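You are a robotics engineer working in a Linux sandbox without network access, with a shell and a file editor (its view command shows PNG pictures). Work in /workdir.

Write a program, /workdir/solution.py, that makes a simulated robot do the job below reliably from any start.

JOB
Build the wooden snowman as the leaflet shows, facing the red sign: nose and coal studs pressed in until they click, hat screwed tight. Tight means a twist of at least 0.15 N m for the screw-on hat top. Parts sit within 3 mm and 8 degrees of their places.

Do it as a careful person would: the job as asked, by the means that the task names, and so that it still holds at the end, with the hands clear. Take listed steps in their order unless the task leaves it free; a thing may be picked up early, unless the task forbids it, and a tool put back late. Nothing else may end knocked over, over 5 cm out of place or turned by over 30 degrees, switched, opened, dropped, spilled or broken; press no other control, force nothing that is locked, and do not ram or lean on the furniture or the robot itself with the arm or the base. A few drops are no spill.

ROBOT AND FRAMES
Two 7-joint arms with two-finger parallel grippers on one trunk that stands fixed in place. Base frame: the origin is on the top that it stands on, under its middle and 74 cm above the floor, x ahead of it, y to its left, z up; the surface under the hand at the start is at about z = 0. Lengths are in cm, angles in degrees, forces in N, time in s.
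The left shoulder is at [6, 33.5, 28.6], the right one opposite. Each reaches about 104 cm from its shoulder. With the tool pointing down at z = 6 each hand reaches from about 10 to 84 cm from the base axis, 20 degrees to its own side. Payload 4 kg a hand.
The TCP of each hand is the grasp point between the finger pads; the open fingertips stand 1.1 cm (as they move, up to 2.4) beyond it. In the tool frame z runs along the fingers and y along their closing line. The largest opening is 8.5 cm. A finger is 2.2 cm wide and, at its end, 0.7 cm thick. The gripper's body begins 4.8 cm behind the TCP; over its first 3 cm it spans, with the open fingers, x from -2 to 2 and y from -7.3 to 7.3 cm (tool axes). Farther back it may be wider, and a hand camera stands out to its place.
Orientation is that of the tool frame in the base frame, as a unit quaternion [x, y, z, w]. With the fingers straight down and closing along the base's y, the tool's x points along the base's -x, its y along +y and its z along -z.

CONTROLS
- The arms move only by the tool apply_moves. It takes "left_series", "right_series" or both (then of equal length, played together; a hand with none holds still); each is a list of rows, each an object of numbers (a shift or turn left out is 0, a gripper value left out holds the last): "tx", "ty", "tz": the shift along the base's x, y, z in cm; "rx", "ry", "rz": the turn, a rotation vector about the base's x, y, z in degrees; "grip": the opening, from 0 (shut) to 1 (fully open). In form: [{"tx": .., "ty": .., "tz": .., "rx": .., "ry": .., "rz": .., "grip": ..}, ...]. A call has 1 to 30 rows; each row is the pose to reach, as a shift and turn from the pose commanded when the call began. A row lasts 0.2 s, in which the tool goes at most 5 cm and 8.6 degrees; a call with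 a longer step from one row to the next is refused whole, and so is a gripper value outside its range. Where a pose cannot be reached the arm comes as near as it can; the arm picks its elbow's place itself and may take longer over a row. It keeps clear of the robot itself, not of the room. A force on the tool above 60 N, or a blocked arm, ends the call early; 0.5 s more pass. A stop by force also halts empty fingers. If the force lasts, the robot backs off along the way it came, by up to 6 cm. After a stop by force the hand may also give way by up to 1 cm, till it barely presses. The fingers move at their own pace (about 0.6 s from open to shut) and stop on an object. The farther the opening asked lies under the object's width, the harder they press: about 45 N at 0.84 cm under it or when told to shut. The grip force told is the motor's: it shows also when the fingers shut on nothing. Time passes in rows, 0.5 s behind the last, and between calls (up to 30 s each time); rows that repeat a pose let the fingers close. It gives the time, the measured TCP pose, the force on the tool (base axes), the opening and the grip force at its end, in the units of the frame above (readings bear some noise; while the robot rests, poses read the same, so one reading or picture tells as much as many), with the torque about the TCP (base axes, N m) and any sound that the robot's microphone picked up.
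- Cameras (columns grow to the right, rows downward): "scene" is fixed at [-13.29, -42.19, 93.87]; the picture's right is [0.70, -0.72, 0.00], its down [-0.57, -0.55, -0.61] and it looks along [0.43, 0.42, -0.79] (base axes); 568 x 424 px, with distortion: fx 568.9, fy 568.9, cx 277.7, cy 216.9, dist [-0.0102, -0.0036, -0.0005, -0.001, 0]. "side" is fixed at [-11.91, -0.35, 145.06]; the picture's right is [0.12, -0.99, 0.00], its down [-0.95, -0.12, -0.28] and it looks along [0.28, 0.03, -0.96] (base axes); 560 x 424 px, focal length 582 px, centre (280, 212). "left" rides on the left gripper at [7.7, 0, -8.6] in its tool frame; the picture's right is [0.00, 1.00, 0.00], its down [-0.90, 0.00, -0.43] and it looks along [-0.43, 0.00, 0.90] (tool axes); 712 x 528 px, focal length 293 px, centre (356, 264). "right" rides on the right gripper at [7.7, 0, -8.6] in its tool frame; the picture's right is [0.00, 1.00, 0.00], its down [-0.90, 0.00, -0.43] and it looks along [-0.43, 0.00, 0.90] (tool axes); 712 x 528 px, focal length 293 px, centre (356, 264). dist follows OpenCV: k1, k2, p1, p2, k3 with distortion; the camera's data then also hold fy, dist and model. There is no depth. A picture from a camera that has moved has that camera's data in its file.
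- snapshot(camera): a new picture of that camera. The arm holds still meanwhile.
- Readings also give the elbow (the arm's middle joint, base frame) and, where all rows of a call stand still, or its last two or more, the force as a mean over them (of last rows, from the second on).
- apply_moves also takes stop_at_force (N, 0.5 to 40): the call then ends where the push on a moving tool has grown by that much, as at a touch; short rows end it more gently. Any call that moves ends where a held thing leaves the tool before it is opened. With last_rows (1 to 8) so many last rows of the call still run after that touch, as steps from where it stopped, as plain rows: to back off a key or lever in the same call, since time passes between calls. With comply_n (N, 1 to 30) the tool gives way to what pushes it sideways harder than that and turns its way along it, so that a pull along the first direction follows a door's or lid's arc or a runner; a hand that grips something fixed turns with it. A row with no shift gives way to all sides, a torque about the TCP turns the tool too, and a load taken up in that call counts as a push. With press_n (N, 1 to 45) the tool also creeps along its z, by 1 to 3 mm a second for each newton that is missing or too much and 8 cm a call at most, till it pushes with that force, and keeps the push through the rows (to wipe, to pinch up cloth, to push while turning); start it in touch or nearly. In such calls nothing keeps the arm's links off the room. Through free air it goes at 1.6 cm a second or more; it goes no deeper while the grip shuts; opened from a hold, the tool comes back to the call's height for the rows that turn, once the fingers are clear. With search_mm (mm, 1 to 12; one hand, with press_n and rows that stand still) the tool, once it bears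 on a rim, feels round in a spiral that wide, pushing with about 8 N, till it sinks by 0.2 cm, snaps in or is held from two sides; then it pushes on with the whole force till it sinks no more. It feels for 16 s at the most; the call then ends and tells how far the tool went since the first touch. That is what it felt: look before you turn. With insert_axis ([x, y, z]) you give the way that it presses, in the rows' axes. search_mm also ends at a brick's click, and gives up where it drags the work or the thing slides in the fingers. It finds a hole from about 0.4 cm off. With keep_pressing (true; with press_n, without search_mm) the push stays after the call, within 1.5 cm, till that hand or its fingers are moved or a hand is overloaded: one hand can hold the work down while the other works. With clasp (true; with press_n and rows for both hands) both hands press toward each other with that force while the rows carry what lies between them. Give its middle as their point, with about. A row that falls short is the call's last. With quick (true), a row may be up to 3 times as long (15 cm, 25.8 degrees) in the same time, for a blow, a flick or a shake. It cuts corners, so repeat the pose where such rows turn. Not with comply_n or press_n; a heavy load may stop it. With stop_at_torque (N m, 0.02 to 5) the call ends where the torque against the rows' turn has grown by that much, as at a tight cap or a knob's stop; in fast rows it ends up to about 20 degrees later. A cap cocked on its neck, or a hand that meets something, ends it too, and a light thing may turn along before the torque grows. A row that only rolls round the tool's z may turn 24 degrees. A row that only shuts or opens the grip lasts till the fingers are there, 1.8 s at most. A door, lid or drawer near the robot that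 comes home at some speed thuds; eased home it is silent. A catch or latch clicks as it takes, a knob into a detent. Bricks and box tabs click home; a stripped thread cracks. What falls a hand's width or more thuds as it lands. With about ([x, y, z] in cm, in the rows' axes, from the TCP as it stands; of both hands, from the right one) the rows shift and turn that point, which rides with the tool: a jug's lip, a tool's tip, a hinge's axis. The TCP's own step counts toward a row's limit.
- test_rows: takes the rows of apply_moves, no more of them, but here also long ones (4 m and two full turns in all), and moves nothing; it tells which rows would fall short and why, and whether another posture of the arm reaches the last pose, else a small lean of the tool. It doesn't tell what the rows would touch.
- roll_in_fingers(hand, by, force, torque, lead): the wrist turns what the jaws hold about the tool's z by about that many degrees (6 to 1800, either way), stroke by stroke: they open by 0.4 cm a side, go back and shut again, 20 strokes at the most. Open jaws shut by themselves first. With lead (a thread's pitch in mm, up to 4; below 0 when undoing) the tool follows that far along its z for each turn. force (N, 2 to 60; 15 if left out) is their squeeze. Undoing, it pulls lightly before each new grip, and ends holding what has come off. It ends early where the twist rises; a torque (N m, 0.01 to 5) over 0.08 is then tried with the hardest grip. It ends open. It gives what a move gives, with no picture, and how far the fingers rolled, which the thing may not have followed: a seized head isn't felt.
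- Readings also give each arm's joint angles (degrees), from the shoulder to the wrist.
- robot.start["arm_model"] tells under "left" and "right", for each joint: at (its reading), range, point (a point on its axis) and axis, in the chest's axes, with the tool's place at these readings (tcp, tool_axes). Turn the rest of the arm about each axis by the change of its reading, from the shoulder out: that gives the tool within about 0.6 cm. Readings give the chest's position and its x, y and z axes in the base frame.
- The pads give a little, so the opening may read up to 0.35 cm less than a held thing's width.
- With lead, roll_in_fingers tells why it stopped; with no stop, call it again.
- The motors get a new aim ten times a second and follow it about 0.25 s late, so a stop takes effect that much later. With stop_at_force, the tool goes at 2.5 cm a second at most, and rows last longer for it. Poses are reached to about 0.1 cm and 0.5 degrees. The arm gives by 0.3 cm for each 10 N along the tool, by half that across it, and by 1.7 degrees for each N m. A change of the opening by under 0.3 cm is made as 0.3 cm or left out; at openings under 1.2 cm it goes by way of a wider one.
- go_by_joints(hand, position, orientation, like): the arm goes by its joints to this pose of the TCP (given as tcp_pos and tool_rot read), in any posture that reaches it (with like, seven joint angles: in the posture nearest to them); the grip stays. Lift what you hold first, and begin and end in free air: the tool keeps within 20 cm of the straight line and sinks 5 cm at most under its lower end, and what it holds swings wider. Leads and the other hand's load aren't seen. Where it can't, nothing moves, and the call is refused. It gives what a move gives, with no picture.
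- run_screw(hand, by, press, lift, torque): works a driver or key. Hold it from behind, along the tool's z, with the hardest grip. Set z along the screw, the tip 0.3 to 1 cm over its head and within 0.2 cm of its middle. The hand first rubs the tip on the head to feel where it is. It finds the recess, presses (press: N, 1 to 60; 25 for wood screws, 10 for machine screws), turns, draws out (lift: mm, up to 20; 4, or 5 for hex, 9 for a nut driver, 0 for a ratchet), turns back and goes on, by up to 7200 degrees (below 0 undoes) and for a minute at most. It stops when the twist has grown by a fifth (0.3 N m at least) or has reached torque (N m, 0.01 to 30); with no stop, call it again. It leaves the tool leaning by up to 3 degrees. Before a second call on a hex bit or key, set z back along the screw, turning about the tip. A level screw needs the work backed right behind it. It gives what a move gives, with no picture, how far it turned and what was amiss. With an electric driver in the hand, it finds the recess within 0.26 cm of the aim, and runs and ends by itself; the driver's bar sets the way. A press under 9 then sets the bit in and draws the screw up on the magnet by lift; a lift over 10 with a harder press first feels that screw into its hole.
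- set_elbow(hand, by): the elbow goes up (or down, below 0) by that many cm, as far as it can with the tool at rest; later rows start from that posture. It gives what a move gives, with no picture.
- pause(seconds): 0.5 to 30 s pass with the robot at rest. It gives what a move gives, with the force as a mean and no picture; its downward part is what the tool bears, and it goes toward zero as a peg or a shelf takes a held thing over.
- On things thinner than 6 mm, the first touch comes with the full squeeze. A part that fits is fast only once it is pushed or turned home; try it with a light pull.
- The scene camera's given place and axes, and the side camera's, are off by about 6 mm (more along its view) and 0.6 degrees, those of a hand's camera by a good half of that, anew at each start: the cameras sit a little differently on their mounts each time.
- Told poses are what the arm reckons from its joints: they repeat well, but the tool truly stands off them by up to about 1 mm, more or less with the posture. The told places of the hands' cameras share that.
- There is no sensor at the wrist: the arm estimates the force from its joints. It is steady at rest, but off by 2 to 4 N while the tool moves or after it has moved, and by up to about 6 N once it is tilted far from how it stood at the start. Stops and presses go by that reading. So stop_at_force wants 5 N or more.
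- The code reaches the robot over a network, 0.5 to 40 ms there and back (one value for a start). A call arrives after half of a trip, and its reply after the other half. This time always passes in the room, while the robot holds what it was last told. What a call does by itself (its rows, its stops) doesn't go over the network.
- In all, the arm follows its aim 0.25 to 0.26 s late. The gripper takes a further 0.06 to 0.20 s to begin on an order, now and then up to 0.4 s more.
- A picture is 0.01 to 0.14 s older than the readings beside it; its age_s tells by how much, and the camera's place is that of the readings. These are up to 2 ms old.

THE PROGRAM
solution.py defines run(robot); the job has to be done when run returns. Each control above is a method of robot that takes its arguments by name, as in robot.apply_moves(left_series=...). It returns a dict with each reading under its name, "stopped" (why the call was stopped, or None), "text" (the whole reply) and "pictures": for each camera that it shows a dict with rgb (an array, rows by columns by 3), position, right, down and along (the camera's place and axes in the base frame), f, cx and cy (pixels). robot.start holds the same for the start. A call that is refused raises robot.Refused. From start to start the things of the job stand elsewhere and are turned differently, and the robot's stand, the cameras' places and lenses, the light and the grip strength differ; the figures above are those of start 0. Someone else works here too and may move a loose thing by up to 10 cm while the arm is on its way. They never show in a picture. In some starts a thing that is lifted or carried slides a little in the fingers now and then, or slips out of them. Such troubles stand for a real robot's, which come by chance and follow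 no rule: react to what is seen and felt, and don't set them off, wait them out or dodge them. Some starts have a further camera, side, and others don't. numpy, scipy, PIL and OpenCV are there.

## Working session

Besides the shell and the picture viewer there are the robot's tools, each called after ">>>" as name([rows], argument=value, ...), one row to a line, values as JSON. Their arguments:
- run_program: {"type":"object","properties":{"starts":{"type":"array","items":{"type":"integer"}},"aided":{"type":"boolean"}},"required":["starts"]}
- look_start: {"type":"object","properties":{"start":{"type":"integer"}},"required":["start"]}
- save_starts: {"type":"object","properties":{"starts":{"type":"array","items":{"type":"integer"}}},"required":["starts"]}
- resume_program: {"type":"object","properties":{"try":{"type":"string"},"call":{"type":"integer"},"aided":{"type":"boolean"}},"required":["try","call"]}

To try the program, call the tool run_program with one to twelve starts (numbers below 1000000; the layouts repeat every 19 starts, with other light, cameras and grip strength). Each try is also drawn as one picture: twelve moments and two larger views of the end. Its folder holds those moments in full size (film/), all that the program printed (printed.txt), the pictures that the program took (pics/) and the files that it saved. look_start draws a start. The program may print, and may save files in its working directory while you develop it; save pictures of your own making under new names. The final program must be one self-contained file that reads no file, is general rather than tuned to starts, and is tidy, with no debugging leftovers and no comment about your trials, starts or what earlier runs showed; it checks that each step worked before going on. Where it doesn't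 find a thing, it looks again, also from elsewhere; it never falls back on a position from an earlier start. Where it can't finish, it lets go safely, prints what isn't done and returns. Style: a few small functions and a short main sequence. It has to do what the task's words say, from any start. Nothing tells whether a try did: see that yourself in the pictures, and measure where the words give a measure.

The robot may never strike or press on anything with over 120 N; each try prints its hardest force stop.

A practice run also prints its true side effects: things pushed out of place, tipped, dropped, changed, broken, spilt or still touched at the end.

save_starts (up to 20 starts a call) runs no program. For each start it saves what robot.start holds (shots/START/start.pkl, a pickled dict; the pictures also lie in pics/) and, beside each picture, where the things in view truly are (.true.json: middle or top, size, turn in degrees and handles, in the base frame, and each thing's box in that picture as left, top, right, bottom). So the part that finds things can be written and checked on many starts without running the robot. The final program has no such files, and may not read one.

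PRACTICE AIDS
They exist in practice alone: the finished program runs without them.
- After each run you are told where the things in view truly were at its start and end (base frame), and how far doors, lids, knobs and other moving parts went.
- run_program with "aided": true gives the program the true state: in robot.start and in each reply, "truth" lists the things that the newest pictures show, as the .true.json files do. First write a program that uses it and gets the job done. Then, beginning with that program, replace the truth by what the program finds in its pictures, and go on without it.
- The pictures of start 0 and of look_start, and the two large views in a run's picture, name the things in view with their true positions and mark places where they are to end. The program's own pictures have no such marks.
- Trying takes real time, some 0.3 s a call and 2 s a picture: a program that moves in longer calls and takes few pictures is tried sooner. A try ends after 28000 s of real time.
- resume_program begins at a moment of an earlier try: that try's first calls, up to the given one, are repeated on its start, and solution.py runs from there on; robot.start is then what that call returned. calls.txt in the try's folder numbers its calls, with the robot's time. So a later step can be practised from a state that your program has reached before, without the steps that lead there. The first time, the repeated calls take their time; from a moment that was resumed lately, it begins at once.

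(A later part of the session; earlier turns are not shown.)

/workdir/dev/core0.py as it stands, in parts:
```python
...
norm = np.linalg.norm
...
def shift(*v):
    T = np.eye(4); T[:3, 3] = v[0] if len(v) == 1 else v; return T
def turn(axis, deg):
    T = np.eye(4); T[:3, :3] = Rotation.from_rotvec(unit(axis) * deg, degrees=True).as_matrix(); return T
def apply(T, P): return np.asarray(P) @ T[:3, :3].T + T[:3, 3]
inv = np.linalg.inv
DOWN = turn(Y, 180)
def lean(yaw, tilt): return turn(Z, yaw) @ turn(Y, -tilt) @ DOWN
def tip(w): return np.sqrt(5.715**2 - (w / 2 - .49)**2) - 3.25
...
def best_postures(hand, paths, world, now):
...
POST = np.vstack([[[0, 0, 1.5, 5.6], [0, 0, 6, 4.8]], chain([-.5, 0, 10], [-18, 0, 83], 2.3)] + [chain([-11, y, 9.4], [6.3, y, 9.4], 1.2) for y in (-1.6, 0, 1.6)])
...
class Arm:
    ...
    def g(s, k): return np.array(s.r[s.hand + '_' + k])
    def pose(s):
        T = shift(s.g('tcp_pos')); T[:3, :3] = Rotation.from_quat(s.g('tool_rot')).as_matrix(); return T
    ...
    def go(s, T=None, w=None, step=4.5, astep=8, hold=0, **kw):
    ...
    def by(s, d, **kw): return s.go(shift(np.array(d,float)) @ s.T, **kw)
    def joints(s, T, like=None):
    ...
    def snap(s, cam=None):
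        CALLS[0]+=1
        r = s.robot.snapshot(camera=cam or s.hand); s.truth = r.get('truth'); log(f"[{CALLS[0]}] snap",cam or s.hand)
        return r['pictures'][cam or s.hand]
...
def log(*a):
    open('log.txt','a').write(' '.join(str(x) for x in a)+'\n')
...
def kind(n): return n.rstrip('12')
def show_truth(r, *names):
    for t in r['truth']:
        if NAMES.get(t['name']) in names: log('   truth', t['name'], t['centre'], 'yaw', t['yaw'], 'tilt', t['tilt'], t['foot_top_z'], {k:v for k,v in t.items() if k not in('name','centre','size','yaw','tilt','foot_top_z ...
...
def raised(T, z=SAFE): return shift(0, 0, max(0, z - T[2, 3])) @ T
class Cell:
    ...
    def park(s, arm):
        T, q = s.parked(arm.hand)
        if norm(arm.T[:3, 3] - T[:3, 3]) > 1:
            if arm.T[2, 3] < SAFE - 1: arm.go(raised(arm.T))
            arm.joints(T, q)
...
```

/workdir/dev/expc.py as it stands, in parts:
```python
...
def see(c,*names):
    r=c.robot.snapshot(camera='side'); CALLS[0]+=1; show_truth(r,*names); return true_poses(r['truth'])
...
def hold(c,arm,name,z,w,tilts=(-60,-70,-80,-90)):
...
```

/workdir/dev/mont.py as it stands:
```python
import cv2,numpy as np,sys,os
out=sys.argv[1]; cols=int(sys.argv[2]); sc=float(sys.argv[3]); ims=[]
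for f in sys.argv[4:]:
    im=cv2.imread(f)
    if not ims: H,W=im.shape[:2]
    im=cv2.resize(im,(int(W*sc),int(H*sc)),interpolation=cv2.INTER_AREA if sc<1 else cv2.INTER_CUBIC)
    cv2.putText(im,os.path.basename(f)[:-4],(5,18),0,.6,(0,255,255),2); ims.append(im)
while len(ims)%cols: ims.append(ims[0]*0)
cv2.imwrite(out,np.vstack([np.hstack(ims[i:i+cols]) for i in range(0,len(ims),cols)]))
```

View /workdir/dev/m.png

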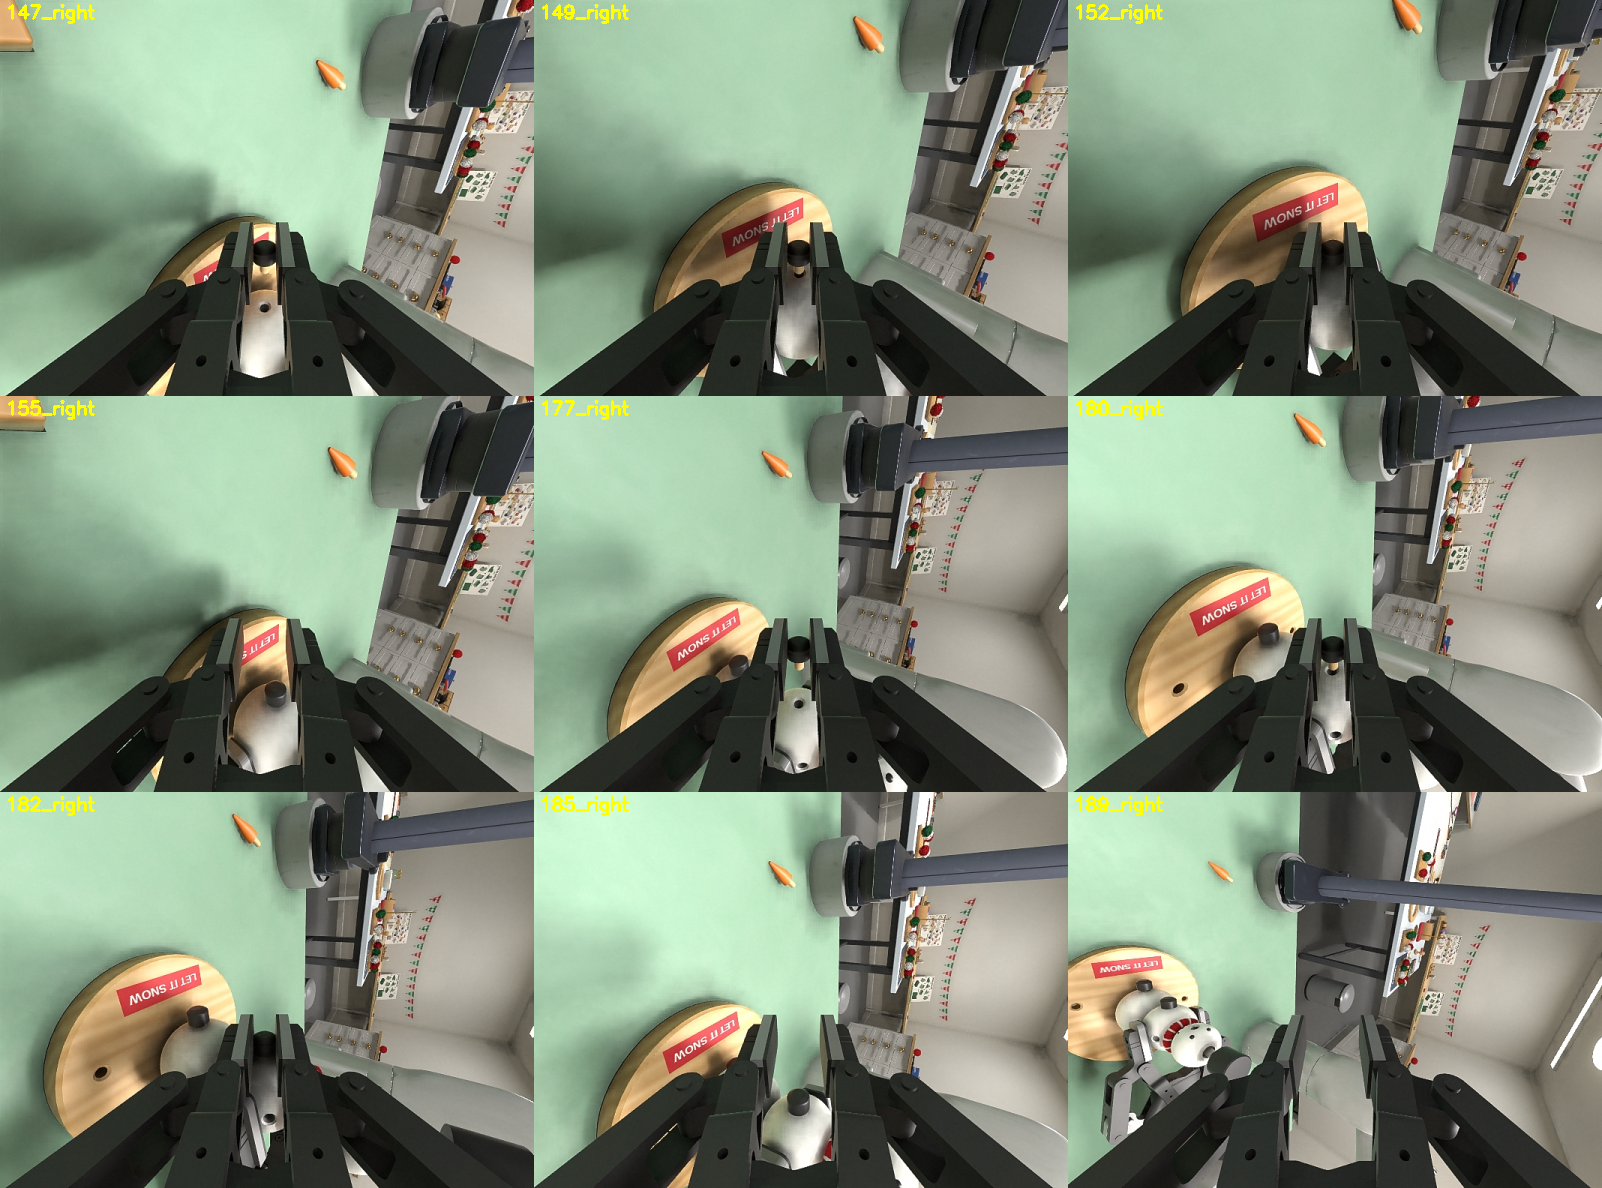

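```bash
cd /workdir; grep -i -E "heard|click" runs/015_start18/log.txt | cut -c1-600; grep -A1 -E "^\[(24|52)\]" runs/015_start18/log.txt | cut -c1-700;  grep "go l" runs/015_start18/log.txt | cut -c1-140; sed -n '120,127p;148,155p' runs/015_start18/calls.txt; python - <<'E'
import cv2,numpy as np
a=[cv2.imread(f'/workdir/runs/015_start18/pics/{n}_right.png') for n in (147,155,177,185,189)]
b=[a[0][350:460,300:410],a[1][340:450,310:420],a[2][350:460,300:410],a[3][360:470,300:410],a[4][240:350,70:180]]
cv2.imwrite('/workdir/dev/m.png',np.hstack([cv2.resize(x,None,fx=3.5,fy=3.5,interpolation=cv2.INTER_CUBIC) for x in b]))
E
```

```text
[52] go r [26.66 12.95 10.45] d [ 0.5   2.63 -0.06] F [-0.1 -5.3  0.6] T [ 0.35  0.17 -0.64] w 1.36 39.7 [  30  104 -122   47   60  117  176] stopped in row 2 (right hand): it sank and bears again, or is held from two sides; the commanded pose is now the measured one {'the right tool went since the first touch': [0.41, 1.35, -0.02], 'heard': 'snap', 'stopped in row 2 (right hand)': 'it sank and bears again, or is held from two sides; the commanded pose is now the measured one'}
    TEXT t: 337.7 | right joints allow a turn about the tool's z of: [360.0, 0.0] | the right tool went since the first touch: [0.41, 1.35, -0.02] | heard: snap | stopped in row 2 (right hand): it sank and bears again, or is held from two sides; the commanded pose is now the measured one
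[24] go r [26.06 11.25  5.79] d [ 0.05  1.37 -0.16] F [ -6.2 -11.8  11.5] T [ 0.24  0.12 -0.2 ] w 1.36 40.1 [  45   61    0   73  -34   81 -124]  {'the right tool went since the first touch': [-0.01, 0.17, -0.08]}
    TEXT t: 290.2 | right joints allow a turn about the tool's z of: [60.0, -360.0] | the right tool went since the first touch: [-0.01, 0.17, -0.08]
--
[52] go r [26.66 12.95 10.45] d [ 0.5   2.63 -0.06] F [-0.1 -5.3  0.6] T [ 0.35  0.17 -0.64] w 1.36 39.7 [  30  104 -122   47   60  117  176] stopped in row 2 (right hand): it sank and bears again, or is held from two sides; the commanded pose is now the measured one {'the right tool went since the first touch': [0.41, 1.35, -0.02], 'heard': 'snap', 'stopped in row 2 (right hand)': 'it sank and bears again, or is held from two sides; the commanded pose is now the measured one'}
    TEXT t: 337.7 | right joints allow a turn about the tool's z of: [360.0, 0.0] | the right tool went since the first touch: [0.41, 1.35, -0.02] | heard: snap | stopped in row 2 (right hand): it sank and bears again, or is held from two sides; the commanded pose is now the measured one
[15] go l [25.67 21.96  4.71] d [-0.01 -0.02 -0.05] F [2.4 3.5 0.6] T [ 0.06  0.21 -0.22] w 7.33 0.1 [-40  67  -1 132 128 -57  15]  
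[16] go l [25.12 15.96  4.77] d [-0.04 -0.05  0.01] F [1.2 1.7 0.1] T [ 0.    0.14 -0.24] w 7.33 0.1 [-36  71  -9 138 114 -48  24]  
[17] go l [25.16 16.    4.78] d [-0.   -0.01  0.02] F [ 1.1  2.1 -0.2] T [-0.05  0.05 -0.09] w 5.71 39.5 [-36  71  -9 138 114 -48  23]  
[29] go l [25.13 16.12  4.77] d [-0.03  0.11  0.01] F [-0.7  2.8 -0.5] T [-0.16 -0.05  0.25] w 7.36 0.1 [-37  71  -8 138 115 -48  23]  
[30] go l [25.62 22.    4.78] d [-0.06  0.02  0.02] F [0.9 0.6 0.5] T [ 0.02 -0.24 -0.15] w 7.36 0.1 [-41  67  -2 132 128 -56  15]  
[31] go l [25.67 21.94 32.03] d [-0.01 -0.04  0.03] F [ 1.1  3.4 -0.5] T [-0.19  0.   -0.18] w 7.36 0.2 [-40  16  -1 131 137 -94 -23]  
[43] go l [25.59 22.22  9.55] d [-0.01 -0.06 -0.06] F [ 2.6  1.6 -0.4] T [-0.08  0.05 -0.07] w 6.48 0.0 [-42  67  -1 130 134 -67  12]  
[44] go l [25.04 16.25  9.68] d [-0.04 -0.05  0.07] F [0.9 2.1 1.2] T [ 0.1  -0.09 -0.13] w 6.48 0.1 [-38  70  -6 136 122 -60  19]  
[45] go l [25.08 16.29  9.65] d [ 0.   -0.01  0.04] F [1. 2. 3.] T [ 0.31 -0.09 -0.01] w 4.96 40.1 [-38  70  -6 136 122 -60  18]  
120 271.1 s apply_moves
121 271.1 s snapshot
122 272.0 s apply_moves
123 272.1 s snapshot
124 290.2 s apply_moves
125 290.2 s snapshot
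126 291.2 s apply_moves
127 291.9 s apply_moves
148 330.0 s snapshot
149 330.9 s apply_moves
150 331.0 s snapshot
151 337.7 s apply_moves
152 337.7 s snapshot
153 338.6 s apply_moves
154 339.4 s apply_moves
155 339.4 s snapshot
```

View /workdir/dev/m.png

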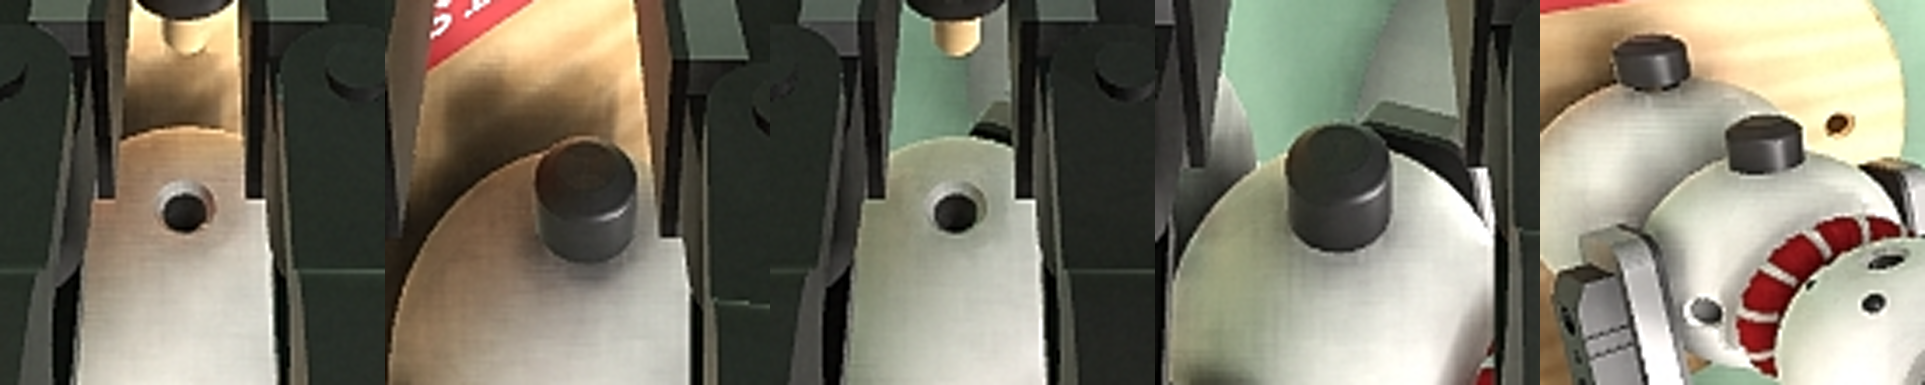

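```bash
cd /workdir/dev; grep -h "EV big" ../runs/009*/log.txt | cut -c1-60; cat > exp6.py <<'E'
def near(P,k,xy): 
    L=[T for n,T in P.items() if kind(n)==k]; return min(L,key=lambda T:norm(T[:2,3]-xy))
def tr(arm,*n): arm.snap(); show_truth({'truth':arm.truth},*n)
def jto(arm,T,*more):
    M,v,Q=best_postures(arm.hand,np.array([[T,T,*more]]),POST,arm.g('joint angles')); log('margin',M)
    if not arm.joints(T,Q[0]): raise SystemExit
def over(arm,T,*more):
    arm.go(raised(arm.T,28)); jto(arm,raised(T,28),T,*more); arm.go(T,step=3)
def run(robot):
    c=Cell(robot,{}); arm=c.arms['right']; o=c.arms['left']
    arm.by([-.4,.1,0]); arm.by([0,0,-1],step=.2,stop_at_force=6); arm.go(w=4.5); arm.go(raised(arm.T))
    c.poses=see(c,'stand','stud','big'); S=c.poses['stand']; B=c.poses['big']; P0=dict(c.poses)
    for name,R,zc,xy,roll in (('big',2.85,2.7,[27,3],-45),('middle',2.45,2.25,[43,12],-45)):
        P=near(P0,'stud',xy); d=-P[:3,2]; yaw=np.degrees(np.arctan2(d[1],d[0]))
        sh=apply(P,[0,0,1.05]); T=shift(sh+[0,0,-.55])@lean(yaw,0)@shift(1.1,0,-tip(1.4)); G=inv(P)@T
        over(arm,shift(0,0,5)@T); arm.go(w=3); arm.go(T,step=1,hold=1); arm.go(w=0); arm.by([0,0,2],step=1)
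        B=see(c,name,'stand')[name]; f=B[:3,0]
        def at(gap,off=(0,0)): return B@shift(R+gap,off[0],zc+off[1])@turn(X,roll)@turn(Y,90)@G
        over(arm,at(4),at(0))
        off=(.12,.08) if name=='big' else (-.1,-.08)
        arm.go(at(.3,off),hold=1); tr(arm,'stud',name)
        if norm(arm.pose()[:3,3]-at(.3)[:3,3])>.5: return
        arm.go(at(-.8,off),step=.1,hold=1); tr(arm,'stud',name,'stand')
        if name=='middle':
            hold(c,o,name,9.45,4.9,(-80,)); see(c,name,'stud')
            for n in (8,11,14,17,20,23):
                arm.go(press_n=n,insert_axis=(-f).tolist(),hold=8); log('   holder',o.hand,arm.r['left_tcp_pos'],arm.r['left_contact_force'])
                if arm.r.get('heard'): break
            tr(arm,'stud',name,'stand')
        arm.go(w=2.4); arm.by(f*3); tr(arm,'stud',name,'stand')
        if name=='big':
            B=see(c,name)[name]
            T=B@shift(.6,0,zc)@lean(90,-62)@shift(0,0,.9-tip(6.8)); back=-T[:3,2]*5
            over(arm,shift(back)@T,T); arm.go(w=8.5); arm.go(T,step=1.5,hold=1); arm.snap()
            for w in (6.85,6.55,6.2,0):
                arm.go(w=w,hold=2)
                if arm.r.get('heard'): break
            tr(arm,'stud',name,'stand'); arm.go(w=8.5); arm.by(back)
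    o.go(w=6.5); o.by([.5,6,0]); c.park(o)
    # twig, broom
    arm.go(raised(arm.T)); P=see(c,'stand','middle'); B=P['middle']; S=P['stand']
    T=B@shift(0,0,2.25)@turn(Z,90)@turn(Y,55)
    over(arm,T@shift(0,0,9)@DOWN); arm.snap(); arm.go(T@shift(-4,0,8)@turn(Y,15)@DOWN,hold=1); arm.snap(); log(B)
E
cat core0.py expc.py exp6.py > ../solution.py
```

```text
EV big right 5.6 26.9 held d [-0.1 -0.1  0. ] rot [ 0.  0. -
EV big nopick
EV big right 5.8 23.4 held d [-0.1 -0.1  0. ] rot [-0. -0. -
EV big right 5.72 28.2 held d [-0.1 -0.1  0. ] rot [-0.  0. 
EV big right 5.73 26.8 held d [-0.1 -0.1  0. ] rot [-0. -0. 
EV big right 5.8 37.8 held d [ 0. -0.  0.] rot [0. 0. 0.]
EV big right 5.73 23.8 held d [-0.1  0.   0. ] rot [-0.  0. 
EV big right 5.81 34.3 held d [ 0. -0. -0.] rot [-0. -0. -0.
```

>>> resume_program(try="010_start18", call=100, aided=true)

```text
start 18: the program ran to its end; ended at 384 s after 79 calls; force stops 0; side effects: none; picture: runs/016_start18/film.png
truly, at the start (base frame, cm): snowman stand middle [24.8, 15.2, 9.3], turned -7.0 degrees; big snowball middle [25.8, 30.4, 2.7], turned -41.0 degrees; middle snowball middle [34.6, 45.2, 2.3], turned -139.0 degrees; snowman head middle [37.7, 24.4, 1.9], turned -88.0 degrees; knitted scarf ring middle [40.9, 34.3, 0.5], turned 34.0 degrees; top hat brim middle [23.2, -5.2, 0.6], turned -97.0 degrees; twig arm middle [37.6, -4.5, 3.5], turned -1.0 degrees; twig arm middle [37.5, -9.5, 3.5], turned -1.0 degrees; little fir tree middle [24.9, -18.4, 3.6], turned 52.0 degrees; toy broom middle [37.4, -20.5, 4.8], turned -91.0 degrees; screw-on hat top middle [46.6, -10.8, 1.2], turned -78.0 degrees; carrot nose middle [11.8, -0.2, 0.6], turned -37.0 degrees; coal stud middle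 [27.4, 3.3, 0.7], turned 78.0 degrees; coal stud middle [43.4, 12.7, 0.7], turned 47.0 degrees; snowman leaflet middle [57.6, 14.5, 13.3], turned -94.0 degrees; peg board middle [34.7, -12.5, 0.9], turned -91.0 degrees
truly, at the end (base frame, cm): snowman stand middle [25.1, 15.5, 9.3], turned -5.0 degrees; big snowball middle [25.1, 15.5, 4.5], turned -4.0 degrees; middle snowball middle [25.1, 15.5, 9.5], turned -6.0 degrees; snowman head middle [25.1, 15.5, 14.5], turned -3.0 degrees; knitted scarf ring middle [25.1, 15.5, 12.2], turned -22.0 degrees; top hat brim middle [45.7, 22.8, 0.6], turned -57.0 degrees; twig arm middle [37.6, -4.5, 3.5], turned -1.0 degrees; twig arm middle [37.5, -9.5, 3.5], turned -1.0 degrees; little fir tree middle [24.9, -18.4, 3.6], turned 52.0 degrees; toy broom middle [37.4, -20.5, 4.8], turned -91.0 degrees; screw-on hat top middle [25.1, 15.5, 19.3], turned -102.0 degrees; carrot nose middle [11.8, -0.2, 0.6], turned -37.0 degrees; coal stud middle [24.9, 12.6, 4.5], turned -4.0 degrees; coal stud middle [24.8, 13.0, 9.5], turned -6.0 degrees; snowman leaflet middle [60.9, 14.2, 13.3], turned -91.0 degrees; peg board middle [34.7, -12.5, 0.9], turned -91.0 degrees
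```

```bash
cd /workdir; sed -E 's/T \[[^]]*\] //; s/\[ *-?[0-9]+ +-?[0-9]+ +-?[0-9]+ +-?[0-9]+ +-?[0-9]+ +-?[0-9]+ +-?[0-9]+\]//g' runs/016_start18/log.txt | cut -c1-200 | tail -n +15 | grep -v "43.4, 12.7" | grep -v -E "go l|snap r|snap s|^hold|TEXT t: [0-9.]* . left"; python dev/mont.py dev/m.png 4 .65 $(ls runs/016_start18/pics/*_right.png | tail -n +2)
```

```text
[11] go r [27.14  2.11  2.59] d [-0.02 -0.07 -0.02] F [-1.9 -0.7  1.3] w 1.36 39.8   
[12] go r [27.21  2.17  4.66] d [ 0.05 -0.01  0.05] F [ 0.6 -1.2  0.6] w 1.36 39.7   
   truth snowman stand [25.1, 15.3, 9.3] yaw -5.0 tilt 0 [0.0, 18.6] 
   truth big snowball [25.1, 15.3, 4.5] yaw -6.0 tilt 90 [1.8, 7.2] 
[14] go r [27.14  2.05 28.  ] d [-0.02 -0.13  0.  ] F [-0.2  1.1  0.1] w 1.36 40.0   
margin [24.96]
[15] joints like  r [25.47  6.22 27.97] d [-0.03  0.01 -0.03] F [-0.6 -4.4 -0.9] w 1.36 39.4   
[16] go r [25.51  6.25  5.89] d [0.01 0.04 0.04] F [-0.1 -2.7  0.6] w 1.36 39.7   
[17] go r [25.96  9.91  5.96] d [-0.05  0.03  0.03] F [ 0.2 -4.1  0. ] w 1.36 39.5   
   truth big snowball [25.1, 15.3, 4.5] yaw -6.0 tilt 90 [1.8, 7.2] 
   truth coal stud [24.8, 11.3, 4.6] yaw -6.0 tilt 90 [3.7, 5.6] 
[19] go r [26.1  10.96  5.9 ] d [-0.02 -0.01 -0.03] F [-0.9 -4.7  0.5] w 1.36 39.5   
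   truth snowman stand [25.1, 15.3, 9.3] yaw -5.0 tilt 0 [0.0, 18.6] 
   truth big snowball [25.1, 15.3, 4.5] yaw -4.0 tilt 89 [1.8, 7.2] 
   truth coal stud [24.9, 12.3, 4.6] yaw -6.0 tilt 90 [3.6, 5.5] 
[21] go r [26.1  10.96  5.9 ] d [-0.02 -0.01 -0.03] F [-0.8 -4.8  1.2] w 2.45 0.1   
[22] go r [25.77  7.98  5.96] d [-0.04 -0.01  0.03] F [ 0.1 -4.1  2.1] w 2.45 0.0   
   truth snowman stand [25.1, 15.3, 9.3] yaw -5.0 tilt 0 [0.0, 18.6] 
   truth big snowball [25.1, 15.3, 4.5] yaw -4.0 tilt 90 [1.8, 7.2] 
   truth coal stud [24.9, 12.3, 4.5] yaw -5.0 tilt 91 [3.5, 5.5] 
   truth big snowball [25.1, 15.3, 4.5] yaw -4.0 tilt 90 [1.8, 7.2] 
[25] go r [25.84  8.06 27.87] d [ 0.03  0.07 -0.13] F [ 0.  -4.4  1.6] w 2.45 0.1   
margin [3.58]
[26] joints like  r [30.2  14.34 27.91] d [ 0.06 -0.01 -0.09] F [-1.7 -5.2  0. ] w 2.45 0.1   
[27] go r [30.15 14.42  7.33] d [0.01 0.07 0.12] F [-0.7 -5.7 -0.1] w 2.45 0.1   {'the right forearm leant on something, up to 6 N': ''}
[28] go r [30.14 14.43  7.28] d [0.   0.08 0.07] F [-1.  -5.8 -0.1] w 8.48 0.1   
[29] go r [25.74 14.63  4.92] d [ 0.   -0.02  0.06] F [ 0.6 -5.4  0.8] w 8.48 0.0   
[31] go r [25.75 14.62  4.92] d [ 0.01 -0.03  0.06] F [ 0.8 -5.3  0.7] w 6.89 0.0   
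[32] go r [25.76 14.65  4.93] d [ 0.02 -0.    0.07] F [ 0.5 -5.8  3.4] w 6.77 5.7   
[33] go r [25.79 14.7   4.96] d [0.05 0.05 0.1 ] F [ 1.4 -4.2  4.7] w 6.68 15.0   {'heard': 'snap'}
   truth snowman stand [25.1, 15.3, 9.3] yaw -5.0 tilt 0 [0.0, 18.6] 
   truth big snowball [25.1, 15.3, 4.5] yaw -4.0 tilt 90 [1.8, 7.2] 
   truth coal stud [24.9, 12.4, 4.5] yaw -5.0 tilt 91 [3.5, 5.5] 
[35] go r [25.7  14.64  4.85] d [-0.04 -0.01 -0.01] F [ 0.9 -4.1  0.6] w 8.52 0.0   
[36] go r [30.14 14.37  7.19] d [ 0.    0.02 -0.02] F [-0.8 -6.9  0.1] w 8.52 0.0   
[37] go r [30.08 14.31 28.05] d [-0.06 -0.04  0.05] F [-1.6 -6.1  0. ] w 8.52 0.0   
margin [23.58]
[38] joints like  r [42.67 11.86 27.97] d [ 0.05  0.   -0.03] F [-0.6 -0.6  0.7] w 8.52 0.0   
[39] go r [42.64 11.85  7.58] d [ 0.02 -0.01 -0.03] F [-0.4 -0.5 -0.5] w 8.52 0.0   
[40] go r [42.6  11.81  7.62] d [-0.02 -0.05  0.01] F [-1.2 -0.6 -0.1] w 2.99 0.1   
[41] go r [42.53 11.85  2.62] d [-0.09 -0.01  0.01] F [-1.1 -1.7  0.8] w 2.99 0.2   
[42] go r [42.53 11.85  2.63] d [-0.09 -0.01  0.02] F [-1.2 -1.7  0.8] w 1.36 39.0   
[43] go r [42.63 11.92  4.64] d [0.01 0.06 0.03] F [-0.1 -0.7  0.7] w 1.36 39.5   
   truth snowman stand [25.1, 15.3, 9.3] yaw -5.0 tilt 0 [0.0, 18.6] 
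   truth middle snowball [25.1, 15.3, 9.5] yaw -5.0 tilt 90 [7.2, 11.7] 
[45] go r [42.71 11.84 27.93] d [ 0.09 -0.02 -0.07] F [ 0.2 -1.5  1.6] w 1.36 39.7   
margin [30.29]
[46] joints like  r [25.63  6.62 28.04] d [-0.07  0.01  0.04] F [ 0.2 -2.6  2.1] w 1.36 39.9   
[47] go r [25.68  6.63 10.84] d [-0.02  0.02  0.04] F [-0.8 -3.6  0.6] w 1.36 39.6   
[48] go r [25.9  10.3  10.72] d [-0.02 -0.01 -0.  ] F [ 0.  -3.9  0.8] w 1.36 39.5   
   truth middle snowball [25.1, 15.3, 9.5] yaw -5.0 tilt 90 [7.2, 11.7] 
   truth coal stud [24.9, 12.4, 4.5] yaw -4.0 tilt 90 [3.5, 5.5] 
   truth coal stud [24.6, 11.6, 9.4] yaw -5.0 tilt 90 [8.4, 10.3] 
[50] go r [26.04 11.39 10.78] d [ 0.02 -0.02  0.06] F [ 0.7 -4.4  4.4] w 1.36 39.8   
   truth snowman stand [25.1, 15.3, 9.3] yaw -5.0 tilt 0 [0.0, 18.6] 
   truth middle snowball [25.1, 15.4, 9.5] yaw -6.0 tilt 90 [7.2, 11.7] 
   truth coal stud [24.9, 12.5, 4.5] yaw -4.0 tilt 90 [3.5, 5.5] 
   truth coal stud [24.8, 12.7, 9.4] yaw -5.0 tilt 90 [8.5, 10.4] 
refused it found no way there; nothing moved
[56] snap left
   truth middle snowball [25.0, 15.4, 9.5] yaw -6.0 tilt 90 [7.2, 11.7] 
   truth coal stud [24.9, 12.5, 4.5] yaw -4.0 tilt 90 [3.5, 5.5] 
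   truth coal stud [24.8, 12.7, 9.4] yaw -6.0 tilt 90 [8.4, 10.4] 
[58] go r [26.03 11.57 10.76] d [0.01 0.16 0.04] F [ 0.1 -8.1  5.7] w 1.36 39.7   
   holder left [25.12, 16.29, 9.71] [1.4, 3.6, 0.6]
[59] go r [26.05 11.61 10.76] d [0.02 0.04 0.  ] F [ -0.5 -11.1   6.1] w 1.36 39.6   
   holder left [25.15, 16.33, 9.7] [1.6, 6.8, 0.9]
[60] go r [26.07 11.64 10.77] d [0.02 0.03 0.01] F [ -0.8 -13.9   6.9] w 1.36 39.5   
   holder left [25.15, 16.36, 9.7] [1.6, 7.6, 0.8]
[61] go r [26.08 11.7  10.76] d [ 0.01  0.06 -0.01] F [ -1.4 -16.4   7.7] w 1.36 39.4   
   holder left [25.15, 16.4, 9.71] [1.7, 8.7, 1.2]
[62] go r [26.09 11.81 10.77] d [0.01 0.11 0.01] F [ -1.2 -19.6   7.3] w 1.36 39.7   
   holder left [25.17, 16.47, 9.71] [1.0, 10.8, 1.5]
[63] go r [26.1  12.04 10.78] d [0.01 0.23 0.01] F [ -2.2 -22.4   7.2] w 1.36 39.7   {'heard': 'snap'}
   holder left [25.19, 16.55, 9.7] [0.8, 12.6, 2.0]
   truth snowman stand [25.1, 15.6, 9.3] yaw -5.0 tilt 0 [0.0, 18.6] 
   truth middle snowball [25.1, 15.7, 9.5] yaw -6.0 tilt 90 [7.2, 11.7] 
   truth coal stud [24.9, 12.8, 4.5] yaw -4.0 tilt 90 [3.5, 5.5] 
   truth coal stud [24.8, 13.3, 9.4] yaw -7.0 tilt 91 [8.5, 10.4] 
[65] go r [26.16 12.33 10.58] d [ 0.06  0.29 -0.2 ] F [ -1.3 -17.3   4. ] w 2.48 1.0   
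[66] go r [25.84  9.87 10.73] d [ 0.    0.82 -0.05] F [-0.4 -2.   0.2] w 2.45 0.1   
   truth snowman stand [25.1, 15.5, 9.3] yaw -5.0 tilt 0 [0.0, 18.6] 
   truth middle snowball [25.1, 15.5, 9.5] yaw -6.0 tilt 90 [7.2, 11.7] 
   truth coal stud [24.9, 12.6, 4.5] yaw -4.0 tilt 90 [3.5, 5.5] 
   truth coal stud [24.8, 13.0, 9.5] yaw -6.0 tilt 90 [8.5, 10.4] 
[71] joints like  l [ 9.99 62.03 37.95] d [-0.01  0.03 -0.05] F [0.8 1.6 0.7] w 6.56 0.0   
[72] go r [25.87  9.88 32.  ] d [0.03 0.83 0.  ] F [-1.  -4.3  0. ] w 2.45 0.0   
   truth snowman stand [25.1, 15.5, 9.3] yaw -5.0 tilt 0 [0.0, 18.6] 
   truth middle snowball [25.1, 15.5, 9.5] yaw -6.0 tilt 90 [7.2, 11.7] 
[74] go r [25.88  9.88 31.95] d [ 0.04  0.83 -0.05] F [-1.2 -3.9  0. ] w 2.45 0.1   
margin [3.52]
[75] joints like  r [32.39 14.72 27.99] d [-0.04 -0.01 -0.01] F [ 0.3 -4.7 -0.7] w 2.45 0.1   
[76] go r [32.44 14.72 14.57] d [ 0.01 -0.01 -0.04] F [-0.3 -3.7  1.3] w 2.45 0.1   
[78] go r [29.38 15.1  17.38] d [0.04 0.05 0.06] F [-0.7 -5.2  2. ] w 2.45 0.1   
[[-0.1   0.99  0.   25.1 ]
 [-0.99 -0.1   0.   15.5 ]
 [ 0.    0.    1.    7.2 ]
 [ 0.    0.    0.    1.  ]]
```

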